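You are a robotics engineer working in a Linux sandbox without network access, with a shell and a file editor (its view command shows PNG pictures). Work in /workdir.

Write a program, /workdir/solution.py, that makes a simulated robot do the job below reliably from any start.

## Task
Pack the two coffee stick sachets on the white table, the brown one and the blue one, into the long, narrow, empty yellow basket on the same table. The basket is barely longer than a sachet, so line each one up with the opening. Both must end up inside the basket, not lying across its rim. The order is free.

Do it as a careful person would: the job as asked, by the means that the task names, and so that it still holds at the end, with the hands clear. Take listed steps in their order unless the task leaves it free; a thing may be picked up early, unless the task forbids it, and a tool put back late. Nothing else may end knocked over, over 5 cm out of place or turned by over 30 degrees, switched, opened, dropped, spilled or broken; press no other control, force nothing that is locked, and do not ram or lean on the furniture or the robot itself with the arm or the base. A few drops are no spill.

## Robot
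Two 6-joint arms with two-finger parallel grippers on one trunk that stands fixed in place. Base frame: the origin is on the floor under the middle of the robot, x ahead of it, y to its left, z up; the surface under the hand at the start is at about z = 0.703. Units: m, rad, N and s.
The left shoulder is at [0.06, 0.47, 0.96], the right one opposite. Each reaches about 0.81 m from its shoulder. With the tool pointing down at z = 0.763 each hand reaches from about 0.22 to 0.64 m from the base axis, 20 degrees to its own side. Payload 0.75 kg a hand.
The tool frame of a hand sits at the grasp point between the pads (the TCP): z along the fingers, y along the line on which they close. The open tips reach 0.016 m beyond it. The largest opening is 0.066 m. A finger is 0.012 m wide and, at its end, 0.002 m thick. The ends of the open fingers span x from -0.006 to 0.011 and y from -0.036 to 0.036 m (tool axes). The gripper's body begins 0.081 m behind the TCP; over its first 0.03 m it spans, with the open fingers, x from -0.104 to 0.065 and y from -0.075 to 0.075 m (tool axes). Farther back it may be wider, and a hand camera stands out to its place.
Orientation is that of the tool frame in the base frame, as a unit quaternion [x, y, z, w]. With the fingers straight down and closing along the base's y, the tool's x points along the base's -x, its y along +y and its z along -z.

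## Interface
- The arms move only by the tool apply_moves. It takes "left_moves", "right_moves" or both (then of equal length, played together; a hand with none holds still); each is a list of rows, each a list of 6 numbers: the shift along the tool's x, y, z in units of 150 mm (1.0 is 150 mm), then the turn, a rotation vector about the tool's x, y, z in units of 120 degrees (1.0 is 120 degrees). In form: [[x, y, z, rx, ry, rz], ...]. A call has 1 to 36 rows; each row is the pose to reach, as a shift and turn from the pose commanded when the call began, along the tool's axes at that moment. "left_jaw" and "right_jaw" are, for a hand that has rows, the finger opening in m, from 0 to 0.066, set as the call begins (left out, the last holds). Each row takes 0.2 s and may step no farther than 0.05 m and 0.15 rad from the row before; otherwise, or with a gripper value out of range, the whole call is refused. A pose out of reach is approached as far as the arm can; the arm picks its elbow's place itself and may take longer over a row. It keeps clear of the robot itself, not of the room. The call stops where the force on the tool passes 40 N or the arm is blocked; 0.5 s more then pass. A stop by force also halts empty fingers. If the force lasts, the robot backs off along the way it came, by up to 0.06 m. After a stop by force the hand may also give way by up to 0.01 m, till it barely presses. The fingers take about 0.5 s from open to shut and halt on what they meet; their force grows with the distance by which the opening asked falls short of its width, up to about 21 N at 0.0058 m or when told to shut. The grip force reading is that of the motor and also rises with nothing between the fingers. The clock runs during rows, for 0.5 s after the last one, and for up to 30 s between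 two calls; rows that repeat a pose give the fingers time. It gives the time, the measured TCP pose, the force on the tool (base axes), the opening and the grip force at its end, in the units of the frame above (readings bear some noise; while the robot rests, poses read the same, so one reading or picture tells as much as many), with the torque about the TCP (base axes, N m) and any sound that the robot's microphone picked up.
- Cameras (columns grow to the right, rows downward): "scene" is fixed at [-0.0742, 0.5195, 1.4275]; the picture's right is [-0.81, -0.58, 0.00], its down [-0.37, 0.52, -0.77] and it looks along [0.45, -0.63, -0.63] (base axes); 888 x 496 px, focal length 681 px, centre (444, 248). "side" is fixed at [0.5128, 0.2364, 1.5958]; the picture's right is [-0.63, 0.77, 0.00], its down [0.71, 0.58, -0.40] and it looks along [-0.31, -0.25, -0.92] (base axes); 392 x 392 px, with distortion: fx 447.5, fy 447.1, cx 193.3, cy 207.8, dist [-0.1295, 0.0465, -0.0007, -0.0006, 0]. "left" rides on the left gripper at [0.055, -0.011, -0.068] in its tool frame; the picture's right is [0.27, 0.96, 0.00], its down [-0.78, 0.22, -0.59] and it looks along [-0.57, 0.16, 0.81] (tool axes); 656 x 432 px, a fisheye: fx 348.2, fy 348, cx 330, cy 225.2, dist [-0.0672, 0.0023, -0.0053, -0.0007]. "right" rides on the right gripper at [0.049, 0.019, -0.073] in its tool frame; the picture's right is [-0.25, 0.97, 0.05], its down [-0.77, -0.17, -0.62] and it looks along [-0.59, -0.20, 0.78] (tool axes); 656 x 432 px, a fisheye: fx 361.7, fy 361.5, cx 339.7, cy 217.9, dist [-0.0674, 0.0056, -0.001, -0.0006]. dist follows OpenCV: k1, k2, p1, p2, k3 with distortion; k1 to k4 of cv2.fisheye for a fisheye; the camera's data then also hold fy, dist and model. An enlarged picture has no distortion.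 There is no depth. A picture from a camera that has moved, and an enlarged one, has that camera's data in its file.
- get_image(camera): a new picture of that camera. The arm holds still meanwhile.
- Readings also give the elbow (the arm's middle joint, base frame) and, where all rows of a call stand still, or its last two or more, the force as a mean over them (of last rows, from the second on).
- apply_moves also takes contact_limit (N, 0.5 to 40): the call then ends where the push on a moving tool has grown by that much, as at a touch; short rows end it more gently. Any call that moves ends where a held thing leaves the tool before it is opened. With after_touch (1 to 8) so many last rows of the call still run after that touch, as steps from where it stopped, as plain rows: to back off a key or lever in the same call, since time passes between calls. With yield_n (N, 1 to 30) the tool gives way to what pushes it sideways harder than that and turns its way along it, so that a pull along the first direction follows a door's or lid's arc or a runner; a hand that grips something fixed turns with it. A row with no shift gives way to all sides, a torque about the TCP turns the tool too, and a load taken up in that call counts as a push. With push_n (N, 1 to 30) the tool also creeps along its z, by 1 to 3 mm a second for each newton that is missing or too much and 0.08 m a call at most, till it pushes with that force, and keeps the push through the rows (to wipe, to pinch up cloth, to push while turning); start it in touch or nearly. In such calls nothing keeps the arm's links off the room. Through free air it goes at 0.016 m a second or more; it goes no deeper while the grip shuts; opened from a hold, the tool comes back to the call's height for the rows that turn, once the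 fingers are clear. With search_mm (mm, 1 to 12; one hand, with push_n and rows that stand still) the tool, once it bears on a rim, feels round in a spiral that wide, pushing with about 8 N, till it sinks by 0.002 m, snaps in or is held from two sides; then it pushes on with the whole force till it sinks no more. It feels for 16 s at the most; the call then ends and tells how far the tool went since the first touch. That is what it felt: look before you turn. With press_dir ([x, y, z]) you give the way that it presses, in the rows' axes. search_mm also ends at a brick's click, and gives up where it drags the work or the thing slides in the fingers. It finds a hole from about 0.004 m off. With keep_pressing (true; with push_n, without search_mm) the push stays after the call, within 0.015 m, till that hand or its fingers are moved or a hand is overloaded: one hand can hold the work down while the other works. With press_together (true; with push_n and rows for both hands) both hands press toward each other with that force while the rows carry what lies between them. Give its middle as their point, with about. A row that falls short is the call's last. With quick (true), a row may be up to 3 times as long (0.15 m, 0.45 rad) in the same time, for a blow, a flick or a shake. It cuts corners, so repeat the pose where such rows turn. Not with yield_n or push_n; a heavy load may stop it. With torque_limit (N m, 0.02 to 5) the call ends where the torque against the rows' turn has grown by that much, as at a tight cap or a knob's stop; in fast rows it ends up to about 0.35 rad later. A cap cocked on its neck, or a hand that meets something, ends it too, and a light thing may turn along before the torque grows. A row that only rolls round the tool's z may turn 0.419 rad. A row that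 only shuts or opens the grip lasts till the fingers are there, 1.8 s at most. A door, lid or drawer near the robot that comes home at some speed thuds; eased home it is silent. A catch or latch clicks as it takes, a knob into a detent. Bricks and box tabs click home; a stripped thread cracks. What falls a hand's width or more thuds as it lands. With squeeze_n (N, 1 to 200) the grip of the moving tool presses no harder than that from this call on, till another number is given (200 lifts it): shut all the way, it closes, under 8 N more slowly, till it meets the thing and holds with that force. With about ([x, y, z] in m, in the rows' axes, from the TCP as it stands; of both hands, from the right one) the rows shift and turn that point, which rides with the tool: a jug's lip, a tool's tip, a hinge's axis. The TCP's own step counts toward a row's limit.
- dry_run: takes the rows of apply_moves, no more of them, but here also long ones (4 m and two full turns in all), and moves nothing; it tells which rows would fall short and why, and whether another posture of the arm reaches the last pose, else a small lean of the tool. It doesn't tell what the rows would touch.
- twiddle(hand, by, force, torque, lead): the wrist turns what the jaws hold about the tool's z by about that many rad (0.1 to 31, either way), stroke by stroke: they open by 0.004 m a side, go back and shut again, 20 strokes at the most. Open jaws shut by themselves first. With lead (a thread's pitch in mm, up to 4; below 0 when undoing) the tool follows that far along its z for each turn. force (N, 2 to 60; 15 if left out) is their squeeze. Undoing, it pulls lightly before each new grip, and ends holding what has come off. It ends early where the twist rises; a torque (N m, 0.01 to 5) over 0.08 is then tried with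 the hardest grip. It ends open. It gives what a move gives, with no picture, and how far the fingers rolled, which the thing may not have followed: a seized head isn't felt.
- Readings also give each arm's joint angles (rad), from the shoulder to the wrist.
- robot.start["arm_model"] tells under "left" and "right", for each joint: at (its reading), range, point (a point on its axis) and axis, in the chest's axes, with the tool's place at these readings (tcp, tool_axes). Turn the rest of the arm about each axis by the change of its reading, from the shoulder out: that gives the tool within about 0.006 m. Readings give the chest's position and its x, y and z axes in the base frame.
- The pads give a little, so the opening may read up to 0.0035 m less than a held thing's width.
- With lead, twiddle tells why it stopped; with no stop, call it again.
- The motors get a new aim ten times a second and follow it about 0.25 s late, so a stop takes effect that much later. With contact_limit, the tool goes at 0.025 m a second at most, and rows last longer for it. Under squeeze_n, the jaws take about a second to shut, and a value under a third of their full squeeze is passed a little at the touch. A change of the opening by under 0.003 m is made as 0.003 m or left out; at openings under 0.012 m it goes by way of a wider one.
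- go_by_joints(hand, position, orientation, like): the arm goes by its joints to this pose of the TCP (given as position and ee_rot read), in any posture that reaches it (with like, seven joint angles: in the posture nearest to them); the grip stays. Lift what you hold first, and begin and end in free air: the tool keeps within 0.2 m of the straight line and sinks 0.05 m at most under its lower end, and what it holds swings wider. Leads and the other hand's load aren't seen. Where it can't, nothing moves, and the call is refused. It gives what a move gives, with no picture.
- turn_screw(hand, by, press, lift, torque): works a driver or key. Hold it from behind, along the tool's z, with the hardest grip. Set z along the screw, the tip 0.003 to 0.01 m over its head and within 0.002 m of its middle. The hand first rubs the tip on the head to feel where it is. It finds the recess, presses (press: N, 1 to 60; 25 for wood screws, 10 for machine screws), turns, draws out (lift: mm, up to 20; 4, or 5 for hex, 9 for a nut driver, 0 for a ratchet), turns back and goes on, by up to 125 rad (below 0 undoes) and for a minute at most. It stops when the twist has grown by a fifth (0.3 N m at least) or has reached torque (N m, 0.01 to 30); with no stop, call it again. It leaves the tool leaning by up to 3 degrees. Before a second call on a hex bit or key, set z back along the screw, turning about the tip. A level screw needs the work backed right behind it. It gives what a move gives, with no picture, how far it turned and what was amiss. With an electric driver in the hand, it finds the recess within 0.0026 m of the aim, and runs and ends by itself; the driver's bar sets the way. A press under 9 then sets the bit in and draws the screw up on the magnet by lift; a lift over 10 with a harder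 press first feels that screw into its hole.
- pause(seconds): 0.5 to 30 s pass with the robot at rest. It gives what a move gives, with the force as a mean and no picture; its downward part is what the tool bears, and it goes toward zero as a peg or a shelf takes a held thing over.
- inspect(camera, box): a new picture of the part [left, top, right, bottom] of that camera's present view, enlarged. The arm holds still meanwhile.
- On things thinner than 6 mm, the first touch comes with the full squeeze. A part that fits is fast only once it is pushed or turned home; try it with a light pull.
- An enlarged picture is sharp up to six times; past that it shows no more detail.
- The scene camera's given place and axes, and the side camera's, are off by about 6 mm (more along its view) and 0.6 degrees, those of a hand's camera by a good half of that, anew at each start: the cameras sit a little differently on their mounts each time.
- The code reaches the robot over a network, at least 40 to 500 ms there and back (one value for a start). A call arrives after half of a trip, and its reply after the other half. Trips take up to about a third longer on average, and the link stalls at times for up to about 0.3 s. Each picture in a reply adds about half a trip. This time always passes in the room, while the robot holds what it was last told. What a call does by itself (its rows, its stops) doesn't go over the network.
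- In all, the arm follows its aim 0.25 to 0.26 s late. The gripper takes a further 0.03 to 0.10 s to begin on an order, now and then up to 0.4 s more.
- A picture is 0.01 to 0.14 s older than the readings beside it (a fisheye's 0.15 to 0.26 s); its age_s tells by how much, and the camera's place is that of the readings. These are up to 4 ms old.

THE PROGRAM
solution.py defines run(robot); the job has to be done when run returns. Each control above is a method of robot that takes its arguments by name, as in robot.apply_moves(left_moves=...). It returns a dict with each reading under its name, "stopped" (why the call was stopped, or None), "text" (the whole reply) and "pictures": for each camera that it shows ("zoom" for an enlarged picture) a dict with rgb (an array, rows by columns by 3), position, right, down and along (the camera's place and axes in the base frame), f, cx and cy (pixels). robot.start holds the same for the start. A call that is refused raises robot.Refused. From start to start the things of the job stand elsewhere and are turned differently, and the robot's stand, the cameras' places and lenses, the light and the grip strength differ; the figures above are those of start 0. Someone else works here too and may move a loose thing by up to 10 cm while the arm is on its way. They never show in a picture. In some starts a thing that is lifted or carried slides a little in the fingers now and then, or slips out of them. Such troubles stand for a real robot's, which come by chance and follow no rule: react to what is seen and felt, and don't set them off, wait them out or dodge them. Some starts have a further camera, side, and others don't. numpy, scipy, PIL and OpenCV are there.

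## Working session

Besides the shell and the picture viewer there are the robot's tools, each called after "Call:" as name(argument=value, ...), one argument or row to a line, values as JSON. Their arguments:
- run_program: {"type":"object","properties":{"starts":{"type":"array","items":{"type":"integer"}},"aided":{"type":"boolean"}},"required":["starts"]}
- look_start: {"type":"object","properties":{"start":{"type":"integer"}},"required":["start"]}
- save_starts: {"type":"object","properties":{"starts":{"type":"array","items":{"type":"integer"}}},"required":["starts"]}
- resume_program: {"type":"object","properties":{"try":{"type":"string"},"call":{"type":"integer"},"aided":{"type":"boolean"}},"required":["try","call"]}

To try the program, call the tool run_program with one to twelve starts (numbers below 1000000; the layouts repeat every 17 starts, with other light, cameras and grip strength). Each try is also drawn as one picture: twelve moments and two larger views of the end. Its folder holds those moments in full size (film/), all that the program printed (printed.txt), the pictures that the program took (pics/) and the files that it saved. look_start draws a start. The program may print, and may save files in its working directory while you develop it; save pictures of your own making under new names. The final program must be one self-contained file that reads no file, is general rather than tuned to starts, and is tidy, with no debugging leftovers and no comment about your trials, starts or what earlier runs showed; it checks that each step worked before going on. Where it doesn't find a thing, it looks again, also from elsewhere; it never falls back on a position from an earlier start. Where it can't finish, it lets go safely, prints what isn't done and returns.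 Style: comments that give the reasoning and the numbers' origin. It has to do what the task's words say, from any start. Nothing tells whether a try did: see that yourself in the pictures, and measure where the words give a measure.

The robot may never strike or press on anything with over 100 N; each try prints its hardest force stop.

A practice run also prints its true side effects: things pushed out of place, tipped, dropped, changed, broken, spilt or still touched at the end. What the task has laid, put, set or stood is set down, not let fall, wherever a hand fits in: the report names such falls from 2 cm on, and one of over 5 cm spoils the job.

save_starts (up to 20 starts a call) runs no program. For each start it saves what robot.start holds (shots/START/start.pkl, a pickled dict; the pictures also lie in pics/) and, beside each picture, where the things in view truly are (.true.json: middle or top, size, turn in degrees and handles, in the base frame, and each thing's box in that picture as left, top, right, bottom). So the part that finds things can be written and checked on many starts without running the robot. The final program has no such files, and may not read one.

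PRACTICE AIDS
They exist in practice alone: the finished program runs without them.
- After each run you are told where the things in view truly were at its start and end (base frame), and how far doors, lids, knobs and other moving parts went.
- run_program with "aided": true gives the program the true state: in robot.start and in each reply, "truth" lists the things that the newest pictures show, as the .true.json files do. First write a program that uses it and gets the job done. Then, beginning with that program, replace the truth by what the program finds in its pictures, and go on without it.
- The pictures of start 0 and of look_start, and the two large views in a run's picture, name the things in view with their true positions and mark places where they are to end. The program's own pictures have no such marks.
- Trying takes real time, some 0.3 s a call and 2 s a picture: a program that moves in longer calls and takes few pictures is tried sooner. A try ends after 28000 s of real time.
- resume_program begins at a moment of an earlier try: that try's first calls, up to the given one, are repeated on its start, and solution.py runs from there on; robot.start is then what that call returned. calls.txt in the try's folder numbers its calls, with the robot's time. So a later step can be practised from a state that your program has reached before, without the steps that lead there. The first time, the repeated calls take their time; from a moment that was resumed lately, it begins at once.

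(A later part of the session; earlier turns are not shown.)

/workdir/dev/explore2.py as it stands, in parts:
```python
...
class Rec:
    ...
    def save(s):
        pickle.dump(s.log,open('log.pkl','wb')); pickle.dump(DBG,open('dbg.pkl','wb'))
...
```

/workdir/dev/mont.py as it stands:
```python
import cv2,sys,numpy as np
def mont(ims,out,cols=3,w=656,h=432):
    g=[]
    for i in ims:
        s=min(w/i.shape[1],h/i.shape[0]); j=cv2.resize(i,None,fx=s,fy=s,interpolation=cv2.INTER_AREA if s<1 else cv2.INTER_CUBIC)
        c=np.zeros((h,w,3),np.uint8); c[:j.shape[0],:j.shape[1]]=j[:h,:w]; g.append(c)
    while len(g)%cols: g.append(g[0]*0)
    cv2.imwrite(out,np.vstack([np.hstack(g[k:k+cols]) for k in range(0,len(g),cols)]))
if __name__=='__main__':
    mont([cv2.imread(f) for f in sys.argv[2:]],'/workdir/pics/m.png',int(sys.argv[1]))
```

View /workdir/runs/028_start407/film.png

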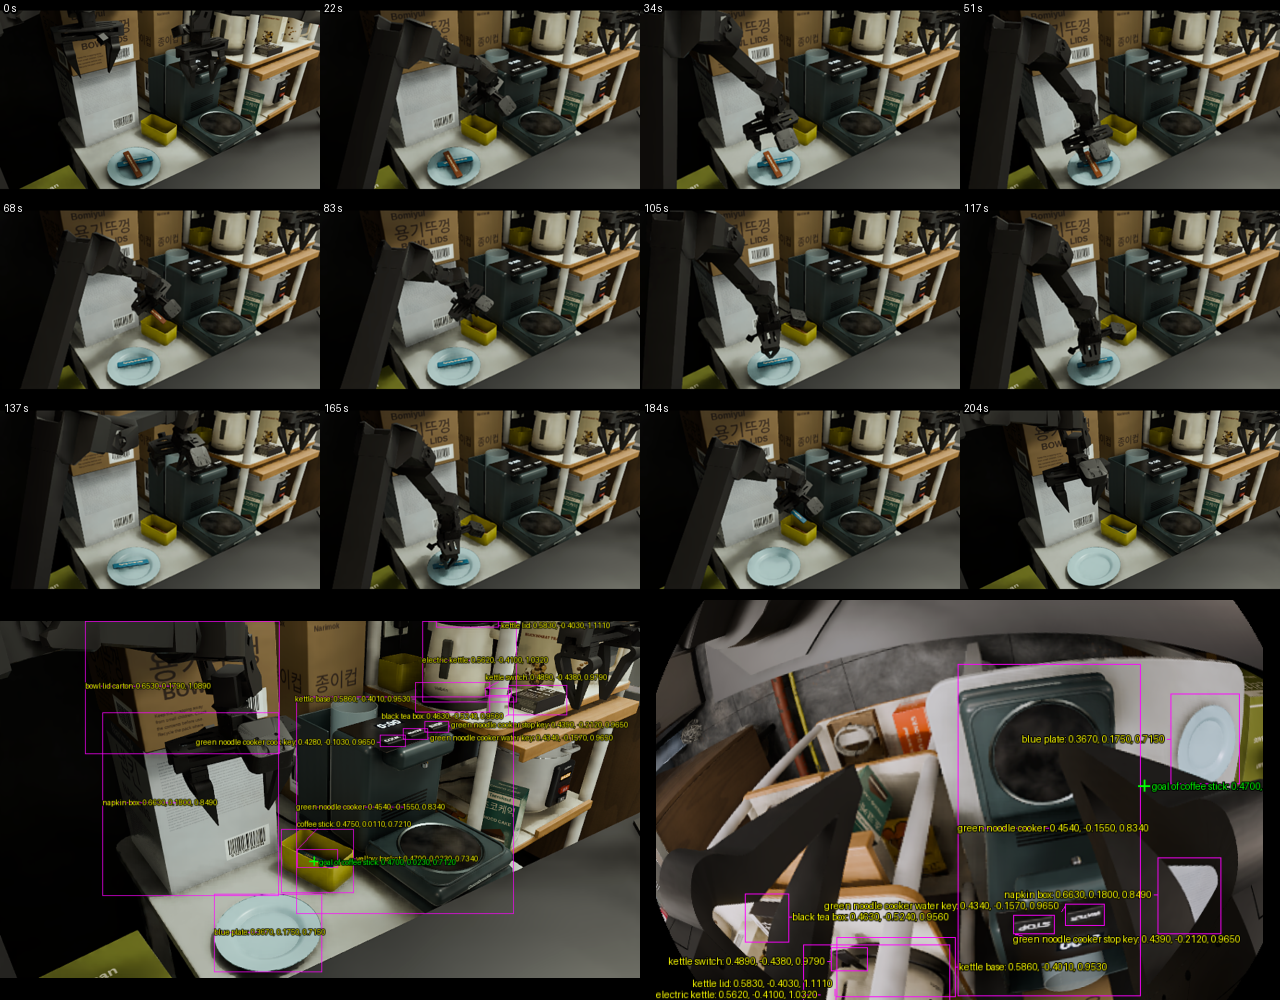

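Call:
run_program(
  starts=[409,410,411,412,413,414,415,416],
  aided=false,
)

```text
start 409: the program ran to its end; ended at 133 s after 115 calls; force stops 0; side effects: none; picture: runs/029_start409/film.png
truly, at the start (base frame, m): coffee stick middle [0.42, 0.222, 0.721], turned 96.0 degrees; yellow basket middle [0.375, 0.01, 0.733], turned -171.0 degrees; coffee stick middle [0.427, 0.168, 0.721], turned 96.0 degrees; green noodle cooker cook key middle [0.476, -0.097, 0.961], slid to -0.0 (shut 0.0, open 0.003); green noodle cooker water key middle [0.482, -0.152, 0.961], slid to -0.0 (shut 0.0, open 0.003); green noodle cooker stop key middle [0.488, -0.207, 0.961], slid to -0.0 (shut 0.0, open 0.003); green noodle cooker middle [0.502, -0.15, 0.829], turned -84.0 degrees; bowl lid carton middle [0.7, 0.186, 1.073], turned -174.0 degrees; blackout curtain middle [0.363, 0.691, 1.227], its own corners [[0.8, 0.736, 0.05], [-0.041, 0.647, 0.045], [-0.079, 0.643, 2.411], [0.763, 0.735, 2.417]], 1% lying open; blue plate middle [0.424, 0.195, 0.711], turned -174.0 degrees; bag with spare napkins middle [0.661, 0.175, 1.277]; napkin box middle [0.709, 0.187, 0.837], turned -174.0 degrees; green noodle cooker tank middle [0.647, -0.134, 0.849], turned -84.0 degrees
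truly, at the end (base frame, m): coffee stick middle [0.377, -0.003, 0.718], turned 94.0 degrees; yellow basket middle [0.374, 0.009, 0.733], turned -171.0 degrees; coffee stick middle [0.375, -0.003, 0.709], turned 102.0 degrees; blue plate middle [0.424, 0.195, 0.711], turned -174.0 degrees; green noodle cooker stop key middle [0.488, -0.207, 0.961], slid to -0.0 (shut 0.0, open 0.003); green noodle cooker water key middle [0.482, -0.152, 0.961], slid to -0.0 (shut 0.0, open 0.003); green noodle cooker cook key middle [0.476, -0.097, 0.961], slid to -0.0 (shut 0.0, open 0.003); bowl lid carton middle [0.7, 0.186, 1.073], turned -174.0 degrees; kettle switch middle [0.539, -0.432, 0.975], turned to 0.0 degrees (shut 0.0, open 14.0); napkin box middle [0.709, 0.187, 0.837], turned -174.0 degrees; green noodle cooker middle [0.502, -0.15, 0.829], turned -84.0 degrees; black tea box middle [0.52, -0.53, 0.95], turned -160.0 degrees
truly, parts that move: green noodle cooker cook key slides from 0 (shut) to 3 (open) mm: -0 at the start, -0 to -0 on the way, -0 at the end; green noodle cooker water key slides from 0 (shut) to 3 (open) mm: -0 at the start, -0 to -0 on the way, -0 at the end; green noodle cooker stop key slides from 0 (shut) to 3 (open) mm: -0 at the start, -0 to -0 on the way, -0 at the end; kettle switch turns from 0 (shut) to 14 (open) degrees: 0 at the start, 0 to 0 on the way, 0 at the end
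Both sachets lie in the basket.

start 410: the program ran to its end; ended at 152 s after 113 calls; force stops 0; side effects: none; picture: runs/029_start410/film.png
truly, at the start (base frame, m): coffee stick middle [0.394, 0.073, 0.72], turned 93.0 degrees; yellow basket middle [0.402, -0.048, 0.732], turned -177.0 degrees; coffee stick middle [0.393, 0.127, 0.72], turned 93.0 degrees; green noodle cooker cook key middle [0.389, -0.179, 0.96], slid to -0.0 (shut 0.0, open 0.003); green noodle cooker water key middle [0.384, -0.234, 0.96], slid to -0.0 (shut 0.0, open 0.003); green noodle cooker stop key middle [0.38, -0.288, 0.96], slid to -0.0 (shut 0.0, open 0.003); green noodle cooker middle [0.404, -0.235, 0.829], turned -95.0 degrees; blue plate middle [0.394, 0.1, 0.71], turned -177.0 degrees; bowl lid carton middle [0.662, 0.057, 1.1], turned 175.0 degrees; green noodle cooker tank middle [0.55, -0.247, 0.848], turned -95.0 degrees; bag with spare napkins middle [0.622, 0.054, 1.299]; napkin box middle [0.672, 0.056, 0.853], turned 175.0 degrees
truly, at the end (base frame, m): coffee stick middle [0.402, -0.04, 0.709], turned 98.0 degrees; yellow basket middle [0.402, -0.046, 0.732], turned -177.0 degrees; coffee stick middle [0.404, -0.066, 0.709], turned 97.0 degrees; green noodle cooker stop key middle [0.38, -0.288, 0.96], slid to -0.0 (shut 0.0, open 0.003); green noodle cooker water key middle [0.384, -0.234, 0.96], slid to -0.0 (shut 0.0, open 0.003); green noodle cooker cook key middle [0.389, -0.179, 0.96], slid to -0.0 (shut 0.0, open 0.003); blue plate middle [0.394, 0.1, 0.71], turned -177.0 degrees; green noodle cooker middle [0.404, -0.235, 0.829], turned -95.0 degrees; kettle lid middle [0.487, -0.502, 1.106], turned to -0.0 degrees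 (shut 0.0, open 82.0); electric kettle middle [0.465, -0.505, 1.027], turned -170.0 degrees; bowl lid carton middle [0.662, 0.057, 1.1], turned 175.0 degrees; kettle base middle [0.49, -0.501, 0.948], turned -170.0 degrees; napkin box middle [0.672, 0.056, 0.853], turned 175.0 degrees; black tea box middle [0.365, -0.612, 0.95], turned 169.0 degrees; green noodle cooker tank middle [0.55, -0.247, 0.848], turned -95.0 degrees
truly, parts that move: green noodle cooker cook key slides from 0 (shut) to 3 (open) mm: -0 at the start, -0 to -0 on the way, -0 at the end; green noodle cooker water key slides from 0 (shut) to 3 (open) mm: -0 at the start, -0 to -0 on the way, -0 at the end; green noodle cooker stop key slides from 0 (shut) to 3 (open) mm: -0 at the start, -0 to -0 on the way, -0 at the end; kettle switch turns from 0 (shut) to 14 (open) degrees: 0 at the start, 0 to 0 on the way, 0 at the end; kettle lid turns from 0 (shut) to 82 (open) degrees: -0 at the start, -0 to -0 on the way, -0 at the end
Both sachets lie in the basket.

start 411: the program ran to its end; ended at 141 s after 115 calls; force stops 0; side effects: none; picture: runs/029_start411/film.png
truly, at the start (base frame, m): coffee stick middle [0.392, 0.131, 0.713], turned 74.0 degrees; yellow basket middle [0.399, -0.049, 0.725], turned 178.0 degrees; coffee stick middle [0.382, 0.089, 0.712], turned 79.0 degrees; green noodle cooker cook key middle [0.391, -0.161, 0.953], slid to -0.0 (shut 0.0, open 0.003); green noodle cooker water key middle [0.387, -0.216, 0.953], slid to -0.0 (shut 0.0, open 0.003); green noodle cooker stop key middle [0.383, -0.271, 0.953], slid to -0.0 (shut 0.0, open 0.003); green noodle cooker middle [0.407, -0.217, 0.821], turned -94.0 degrees; green noodle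 cooker tank middle [0.553, -0.227, 0.84], turned -94.0 degrees; bowl lid carton middle [0.662, 0.078, 1.088], turned 176.0 degrees; blue plate middle [0.383, 0.105, 0.703], turned 164.0 degrees; blackout curtain middle [0.419, 0.635, 1.219], its own corners [[0.858, 0.602, 0.042], [0.014, 0.664, 0.037], [-0.024, 0.666, 2.403], [0.821, 0.607, 2.409]], 1% lying open; bag with spare napkins middle [0.621, 0.074, 1.294]; napkin box middle [0.671, 0.078, 0.839], turned 176.0 degrees; paper cup carton middle [0.699, -0.245, 0.957], turned -94.0 degrees; kettle switch middle [0.394, -0.501, 0.967], turned to 0.0 degrees (shut 0.0, open 14.0); electric kettle middle [0.471, -0.486, 1.02], turned -169.0 degrees
truly, at the end (base frame, m): coffee stick middle [0.397, -0.065, 0.701], turned 84.0 degrees; yellow basket middle [0.399, -0.048, 0.725], turned 177.0 degrees; coffee stick middle [0.398, -0.063, 0.71], turned 85.0 degrees; green noodle cooker stop key middle [0.383, -0.271, 0.953], slid to -0.0 (shut 0.0, open 0.003); green noodle cooker water key middle [0.387, -0.216, 0.953], slid to -0.0 (shut 0.0, open 0.003); green noodle cooker cook key middle [0.391, -0.161, 0.953], slid to -0.0 (shut 0.0, open 0.003); blue plate middle [0.383, 0.105, 0.703], turned 164.0 degrees; kettle switch middle [0.394, -0.501, 0.967], turned to 0.0 degrees (shut 0.0, open 14.0); green noodle cooker middle [0.407, -0.217, 0.821], turned -94.0 degrees; bowl lid carton middle [0.662, 0.078, 1.088], turned 176.0 degrees; kettle lid middle [0.493, -0.483, 1.098], turned to -0.0 degrees (shut 0.0, open 82.0); electric kettle middle [0.471, -0.486, 1.02], turned -169.0 degrees; napkin box middle [0.671, 0.078, 0.839], turned 176.0 degrees; kettle base middle [0.496, -0.482, 0.94], turned -169.0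 degrees; black tea box middle [0.362, -0.599, 0.944], turned -172.0 degrees; green noodle cooker tank middle [0.553, -0.227, 0.84], turned -94.0 degrees
truly, parts that move: green noodle cooker cook key slides from 0 (shut) to 3 (open) mm: -0 at the start, -0 to -0 on the way, -0 at the end; green noodle cooker water key slides from 0 (shut) to 3 (open) mm: -0 at the start, -0 to -0 on the way, -0 at the end; green noodle cooker stop key slides from 0 (shut) to 3 (open) mm: -0 at the start, -0 to -0 on the way, -0 at the end; kettle switch turns from 0 (shut) to 14 (open) degrees: 0 at the start, 0 to 0 on the way, 0 at the end; kettle lid turns from 0 (shut) to 82 (open) degrees: -0 at the start, -0 to -0 on the way, -0 at the end
Both sachets lie in the basket.

start 412: the program ran to its end; ended at 128 s after 113 calls; force stops 0; side effects: none; picture: runs/029_start412/film.png
truly, at the start (base frame, m): coffee stick middle [0.351, 0.205, 0.731], turned -66.0 degrees; yellow basket middle [0.44, 0.058, 0.738], turned 12.0 degrees; coffee stick middle [0.344, 0.209, 0.723], turned 130.0 degrees; green noodle cooker cook key middle [0.405, -0.095, 0.966], slid to -0.0 (shut 0.0, open 0.003); green noodle cooker water key middle [0.409, -0.15, 0.966], slid to -0.0 (shut 0.0, open 0.003); green noodle cooker stop key middle [0.413, -0.205, 0.966], slid to -0.0 (shut 0.0, open 0.003); green noodle cooker middle [0.429, -0.148, 0.834], turned -86.0 degrees; bowl lid carton middle [0.639, 0.18, 1.101], turned -176.0 degrees; green noodle cooker tank middle [0.574, -0.138, 0.853], turned -86.0 degrees; blackout curtain middle [0.32, 0.697, 1.232], its own corners [[0.759, 0.726, 0.055], [-0.085, 0.668, 0.05], [-0.123, 0.665, 2.416], [0.722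, 0.726, 2.422]], 1% lying open; blue plate middle [0.346, 0.203, 0.717], turned -170.0 degrees; bag with spare napkins middle [0.599, 0.171, 1.307]; napkin box middle [0.648, 0.181, 0.852], turned -176.0 degrees
truly, at the end (base frame, m): coffee stick middle [0.441, 0.055, 0.714], turned -77.0 degrees; yellow basket middle [0.44, 0.057, 0.738], turned 12.0 degrees; coffee stick middle [0.44, 0.057, 0.723], turned 103.0 degrees; green noodle cooker stop key middle [0.413, -0.205, 0.966], slid to -0.0 (shut 0.0, open 0.003); green noodle cooker water key middle [0.409, -0.15, 0.966], slid to -0.0 (shut 0.0, open 0.003); blue plate middle [0.346, 0.203, 0.717], turned -170.0 degrees; kettle switch middle [0.456, -0.432, 0.98], turned to 0.0 degrees (shut 0.0, open 14.0); bowl lid carton middle [0.639, 0.18, 1.101], turned -176.0 degrees; napkin box middle [0.648, 0.181, 0.852], turned -176.0 degrees; electric kettle middle [0.53, -0.406, 1.033], turned -161.0 degrees; kettle lid middle [0.551, -0.399, 1.111], turned to -0.0 degrees (shut 0.0, open 82.0); green noodle cooker middle [0.429, -0.148, 0.834], turned -86.0 degrees; black tea box middle [0.457, -0.53, 0.956], turned -135.0 degrees; kettle base middle [0.554, -0.398, 0.953], turned -161.0 degrees; bag with spare napkins middle [0.599, 0.171, 1.307]
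truly, parts that move: green noodle cooker cook key slides from 0 (shut) to 3 (open) mm: -0 at the start, -0 to -0 on the way, -0 at the end; green noodle cooker water key slides from 0 (shut) to 3 (open) mm: -0 at the start, -0 to -0 on the way, -0 at the end; green noodle cooker stop key slides from 0 (shut) to 3 (open) mm: -0 at the start, -0 to -0 on the way, -0 at the end; kettle switch turns from 0 (shut) to 14 (open) degrees: 0 at the start, 0 to 0 on the way, 0 at the end; kettle lid turns from 0 (shut) to 82 (open) degrees: -0 at the start, -0 to -0 on the way, -0 at the end
Both sachets lie in the basket.

start 413: the program ran to its end; ended at 186 s after 112 calls; force stops 0; side effects: none; picture: runs/029_start413/film.png
truly, at the start (base frame, m): coffee stick middle [0.382, 0.171, 0.722], turned -109.0 degrees; yellow basket middle [0.365, -0.003, 0.731], turned 177.0 degrees; coffee stick middle [0.385, 0.191, 0.717], turned -113.0 degrees; green noodle cooker cook key middle [0.436, -0.132, 0.963], slid to -0.0 (shut 0.0, open 0.003); green noodle cooker water key middle [0.437, -0.187, 0.963], slid to -0.0 (shut 0.0, open 0.003); green noodle cooker stop key middle [0.439, -0.242, 0.963], slid to -0.0 (shut 0.0, open 0.003); blue plate middle [0.383, 0.183, 0.713], turned 162.0 degrees; bowl lid carton middle [0.681, 0.132, 1.113], turned -178.0 degrees; green noodle cooker middle [0.457, -0.187, 0.831], turned -88.0 degrees; napkin box middle [0.692, 0.132, 0.858], turned -178.0 degrees; green noodle cooker tank middle [0.603, -0.183, 0.85], turned -88.0 degrees; bag with spare napkins middle [0.642, 0.123, 1.317]; blackout curtain middle [0.387, 0.663, 1.229], its own corners [[0.826, 0.672, 0.052], [-0.019, 0.652, 0.047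], [-0.057, 0.651, 2.413], [0.79, 0.674, 2.419]], 1% lying open
truly, at the end (base frame, m): coffee stick middle [0.364, 0.002, 0.71], turned -94.0 degrees; yellow basket middle [0.364, 0.001, 0.731], turned 176.0 degrees; coffee stick middle [0.364, 0.0, 0.718], turned -94.0 degrees; green noodle cooker stop key middle [0.439, -0.242, 0.963], slid to -0.0 (shut 0.0, open 0.003); green noodle cooker water key middle [0.437, -0.187, 0.963], slid to -0.0 (shut 0.0, open 0.003); blue plate middle [0.382, 0.183, 0.713], turned 162.0 degrees; green noodle cooker cook key middle [0.436, -0.132, 0.963], slid to -0.0 (shut 0.0, open 0.003); kettle switch middle [0.472, -0.471, 0.977], turned to 0.0 degrees (shut 0.0, open 14.0); bowl lid carton middle [0.681, 0.132, 1.113], turned -178.0 degrees; green noodle cooker middle [0.457, -0.187, 0.831], turned -88.0 degrees; napkin box middle [0.692, 0.132, 0.858], turned -178.0 degrees; electric kettle middle [0.547, -0.449, 1.03], turned -163.0 degrees; kettle lid middle [0.569, -0.443, 1.108], turned to -0.0 degrees (shut 0.0, open 82.0); black tea box middle [0.468, -0.572, 0.953], turned -163.0 degrees; kettle base middle [0.572, -0.441, 0.95], turned -163.0 degrees
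truly, parts that move: green noodle cooker cook key slides from 0 (shut) to 3 (open) mm: -0 at the start, -0 to -0 on the way, -0 at the end; green noodle cooker water key slides from 0 (shut) to 3 (open) mm: -0 at the start, -0 to -0 on the way, -0 at the end; green noodle cooker stop key slides from 0 (shut) to 3 (open) mm: -0 at the start, -0 to -0 on the way, -0 at the end; kettle switch turns from 0 (shut) to 14 (open) degrees: 0 at the start, 0 to 0 on the way, 0 at the end; kettle lid turns from 0 (shut) to 82 (open) degrees: -0 at the start, -0 to -0 on the way, -0 at the end
Both sachets lie in the basket.

start 414: the program ran to its end; ended at 160 s after 116 calls; force stops 0; side effects: none; picture: runs/029_start414/film.png
truly, at the start (base frame, m): coffee stick middle [0.472, 0.144, 0.705], turned -87.0 degrees; yellow basket middle [0.441, -0.005, 0.721], turned -2.0 degrees; coffee stick middle [0.471, 0.165, 0.702], turned -88.0 degrees; green noodle cooker cook key middle [0.509, -0.118, 0.953], slid to -0.0 (shut 0.0, open 0.003); green noodle cooker water key middle [0.512, -0.172, 0.953], slid to -0.0 (shut 0.0, open 0.003); green noodle cooker stop key middle [0.515, -0.227, 0.953], slid to -0.0 (shut 0.0, open 0.003); green noodle cooker middle [0.532, -0.171, 0.822], turned -87.0 degrees; blue plate middle [0.471, 0.157, 0.704], turned -177.0 degrees; green noodle cooker tank middle [0.677, -0.163, 0.841], turned -87.0 degrees; bowl lid carton middle [0.747, 0.154, 1.067], turned -177.0 degrees; napkin box middle [0.756, 0.154, 0.83], turned -177.0 degrees; electric kettle middle [0.629, -0.43, 1.02], turned -162.0 degrees
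truly, at the end (base frame, m): coffee stick middle [0.437, -0.012, 0.701], turned -92.0 degrees; yellow basket middle [0.437, 0.003, 0.721], turned -5.0 degrees; coffee stick middle [0.438, 0.014, 0.701], turned -92.0 degrees; blue plate middle [0.471, 0.157, 0.704], turned -177.0 degrees; green noodle cooker stop key middle [0.515, -0.227, 0.953], slid to -0.0 (shut 0.0, open 0.003); green noodle cooker water key middle [0.512, -0.172, 0.953], slid to -0.0 (shut 0.0, open 0.003); green noodle cooker cook key middle [0.509, -0.118, 0.953], slid to -0.0 (shut 0.0, open 0.003); kettle switch middle [0.554, -0.455, 0.967], turned to 0.0 degrees (shut 0.0, open 14.0); bowl lid carton middle [0.747, 0.154, 1.067], turned -177.0 degrees
truly, parts that move: green noodle cooker cook key slides from 0 (shut) to 3 (open) mm: -0 at the start, -0 to -0 on the way, -0 at the end; green noodle cooker water key slides from 0 (shut) to 3 (open) mm: -0 at the start, -0 to -0 on the way, -0 at the end; green noodle cooker stop key slides from 0 (shut) to 3 (open) mm: -0 at the start, -0 to -0 on the way, -0 at the end; kettle switch turns from 0 (shut) to 14 (open) degrees: 0 at the start, 0 to 0 on the way, 0 at the end
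Both sachets lie in the basket.

start 415: the program ran to its end; ended at 136 s after 112 calls; force stops 0; side effects: none; picture: runs/029_start415/film.png
truly, at the start (base frame, m): coffee stick middle [0.434, 0.095, 0.725], turned 99.0 degrees; yellow basket middle [0.413, -0.016, 0.736], turned -10.0 degrees; coffee stick middle [0.425, 0.149, 0.725], turned 99.0 degrees; green noodle cooker cook key middle [0.452, -0.152, 0.967], slid to -0.0 (shut 0.0, open 0.003); green noodle cooker water key middle [0.449, -0.207, 0.967], slid to -0.0 (shut 0.0, open 0.003); green noodle cooker stop key middle [0.446, -0.262, 0.967], slid to -0.0 (shut 0.0, open 0.003); green noodle cooker middle [0.469, -0.208, 0.835], turned -93.0 degrees; green noodle cooker tank middle [0.615, -0.216, 0.854], turned -93.0 degrees; blue plate middle [0.429, 0.122, 0.716], turned -171.0 degrees; bowl lid carton middle [0.717, 0.092, 1.091], turned 177.0 degrees; napkin box middle [0.727, 0.092, 0.851], turned 177.0 degrees; bag with spare napkins middle [0.677, 0.088, 1.291]; electric kettle middle [0.538, -0.476, 1.034], turned -168.0 degrees; kettle base middle [0.563, -0.471, 0.954], turned -168.0 degrees; blackout curtain middle [0.465, 0.644, 1.233], its own corners [[0.904, 0.619, 0.056], [0.059, 0.665, 0.051], [0.021, 0.667, 2.417], [0.867, 0.624, 2.423]], 1% lying open; paper cup carton middle [0.762, -0.231, 0.975], turned -93.0 degrees
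truly, at the end (base frame, m): coffee stick middle [0.413, -0.016, 0.714], turned 82.0 degrees; yellow basket middle [0.413, -0.016, 0.736], turned -10.0 degrees; coffee stick middle [0.412, -0.019, 0.722], turned 79.0 degrees; green noodle cooker stop key middle [0.446, -0.262, 0.967], slid to -0.0 (shut 0.0, open 0.003); green noodle cooker water key middle [0.449, -0.207, 0.967], slid to -0.0 (shut 0.0, open 0.003); green noodle cooker cook key middle [0.452, -0.152, 0.967], slid to -0.0 (shut 0.0, open 0.003); blue plate middle [0.429, 0.122, 0.716], turned -170.0 degrees; kettle switch middle [0.461, -0.492, 0.981], turned to 0.0 degrees (shut 0.0, open 14.0); green noodle cooker middle [0.469, -0.208, 0.835], turned -93.0 degrees; electric kettle middle [0.538, -0.476, 1.034], turned -168.0 degrees; kettle lid middle [0.56, -0.472, 1.112], turned to -0.0 degrees (shut 0.0, open 82.0); black tea box middle [0.432, -0.583, 0.956], turned -176.0 degrees; bowl lid carton middle [0.717, 0.092, 1.091], turned 177.0 degrees; kettle base middle [0.563, -0.471, 0.954], turned -168.0 degrees; napkin box middle [0.727, 0.092, 0.851], turned 177.0 degrees
truly, parts that move: green noodle cooker cook key slides from 0 (shut) to 3 (open) mm: -0 at the start, -0 to -0 on the way, -0 at the end; green noodle cooker water key slides from 0 (shut) to 3 (open) mm: -0 at the start, -0 to -0 on the way, -0 at the end; green noodle cooker stop key slides from 0 (shut) to 3 (open) mm: -0 at the start, -0 to -0 on the way, -0 at the end; kettle switch turns from 0 (shut) to 14 (open) degrees: 0 at the start, 0 to 0 on the way, 0 at the end; kettle lid turns from 0 (shut) to 82 (open) degrees: -0 at the start, -0 to -0 on the way, -0 at the end
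Both sachets lie in the basket.

start 416: the program ran to its end; ended at 126 s after 110 calls; force stops 0; side effects: none; picture: runs/029_start416/film.png
truly, at the start (base frame, m): coffee stick middle [0.445, 0.155, 0.728], turned 84.0 degrees; yellow basket middle [0.435, -0.047, 0.739], turned 5.0 degrees; coffee stick middle [0.438, 0.101, 0.728], turned 84.0 degrees; green noodle cooker cook key middle [0.452, -0.167, 0.969], slid to -0.0 (shut 0.0, open 0.003); green noodle cooker water key middle [0.45, -0.222, 0.969], slid to -0.0 (shut 0.0, open 0.003); green noodle cooker stop key middle [0.448, -0.277, 0.969], slid to -0.0 (shut 0.0, open 0.003); blue plate middle [0.442, 0.128, 0.718], turned 174.0 degrees; green noodle cooker middle [0.47, -0.223, 0.837], turned -92.0 degrees; bowl lid carton middle [0.714, 0.08, 1.097], turned 178.0 degrees; napkin box middle [0.724, 0.08, 0.853], turned 178.0 degrees; green noodle cooker tank middle [0.616, -0.229, 0.856], turned -92.0 degrees; bag with spare napkins middle [0.674, 0.076, 1.301]
truly, at the end (base frame, m): coffee stick middle [0.436, -0.062, 0.717], turned 96.0 degrees; yellow basket middle [0.434, -0.046, 0.739], turned 5.0 degrees; coffee stick middle [0.437, -0.062, 0.725], turned 96.0 degrees; green noodle cooker stop key middle [0.448, -0.277, 0.969], slid to -0.0 (shut 0.0, open 0.003); green noodle cooker water key middle [0.45, -0.222, 0.969], slid to -0.0 (shut 0.0, open 0.003); green noodle cooker cook key middle [0.452, -0.167, 0.969], slid to -0.0 (shut 0.0, open 0.003); blue plate middle [0.442, 0.128, 0.718], turned 174.0 degrees; green noodle cooker middle [0.47, -0.223, 0.837], turned -92.0 degrees; electric kettle middle [0.542, -0.49, 1.036], turned -167.0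 degrees; bowl lid carton middle [0.714, 0.08, 1.097], turned 178.0 degrees; kettle lid middle [0.564, -0.486, 1.114], turned to -0.0 degrees (shut 0.0, open 82.0); napkin box middle [0.724, 0.08, 0.853], turned 178.0 degrees; black tea box middle [0.443, -0.611, 0.958], turned -166.0 degrees; kettle base middle [0.567, -0.485, 0.956], turned -167.0 degrees
truly, parts that move: green noodle cooker cook key slides from 0 (shut) to 3 (open) mm: -0 at the start, -0 to -0 on the way, -0 at the end; green noodle cooker water key slides from 0 (shut) to 3 (open) mm: -0 at the start, -0 to -0 on the way, -0 at the end; green noodle cooker stop key slides from 0 (shut) to 3 (open) mm: -0 at the start, -0 to -0 on the way, -0 at the end; kettle lid turns from 0 (shut) to 82 (open) degrees: -0 at the start, -0 to -0 on the way, -0 at the end
Both sachets lie in the basket.
```

```bash
cd /workdir && ls runs/029_start416/pics | tail -8; tail -12 runs/029_start416/calls.txt; fs=""; for d in runs/028_* runs/029_*; do fs="$fs $(ls $d/pics/*left*.png | tail -1)"; done; python dev/mont.py 5 $fs; python -c "
from PIL import Image; print(Image.open('pics/m.png').size)"
```

```text
110_left.json
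110_left.png
118_left.json
118_left.png
121_left.json
121_left.png
128_left.json
128_left.png
99 109.8 s apply_moves
100 109.9 s get_image
101 112.6 s apply_moves
102 114.2 s apply_moves
103 114.3 s get_image
104 116.2 s apply_moves
105 118.2 s apply_moves
106 119.8 s apply_moves
107 119.9 s dry_run
108 121.7 s apply_moves
109 121.8 s get_image
110 125.5 s apply_moves
(3280, 1728)
```

```bash
cd /workdir && python -c "
from PIL import Image; im=Image.open('pics/m.png'); im.resize((1968,1037)).save('pics/m_end.png')"
```

```text
(no output)
```

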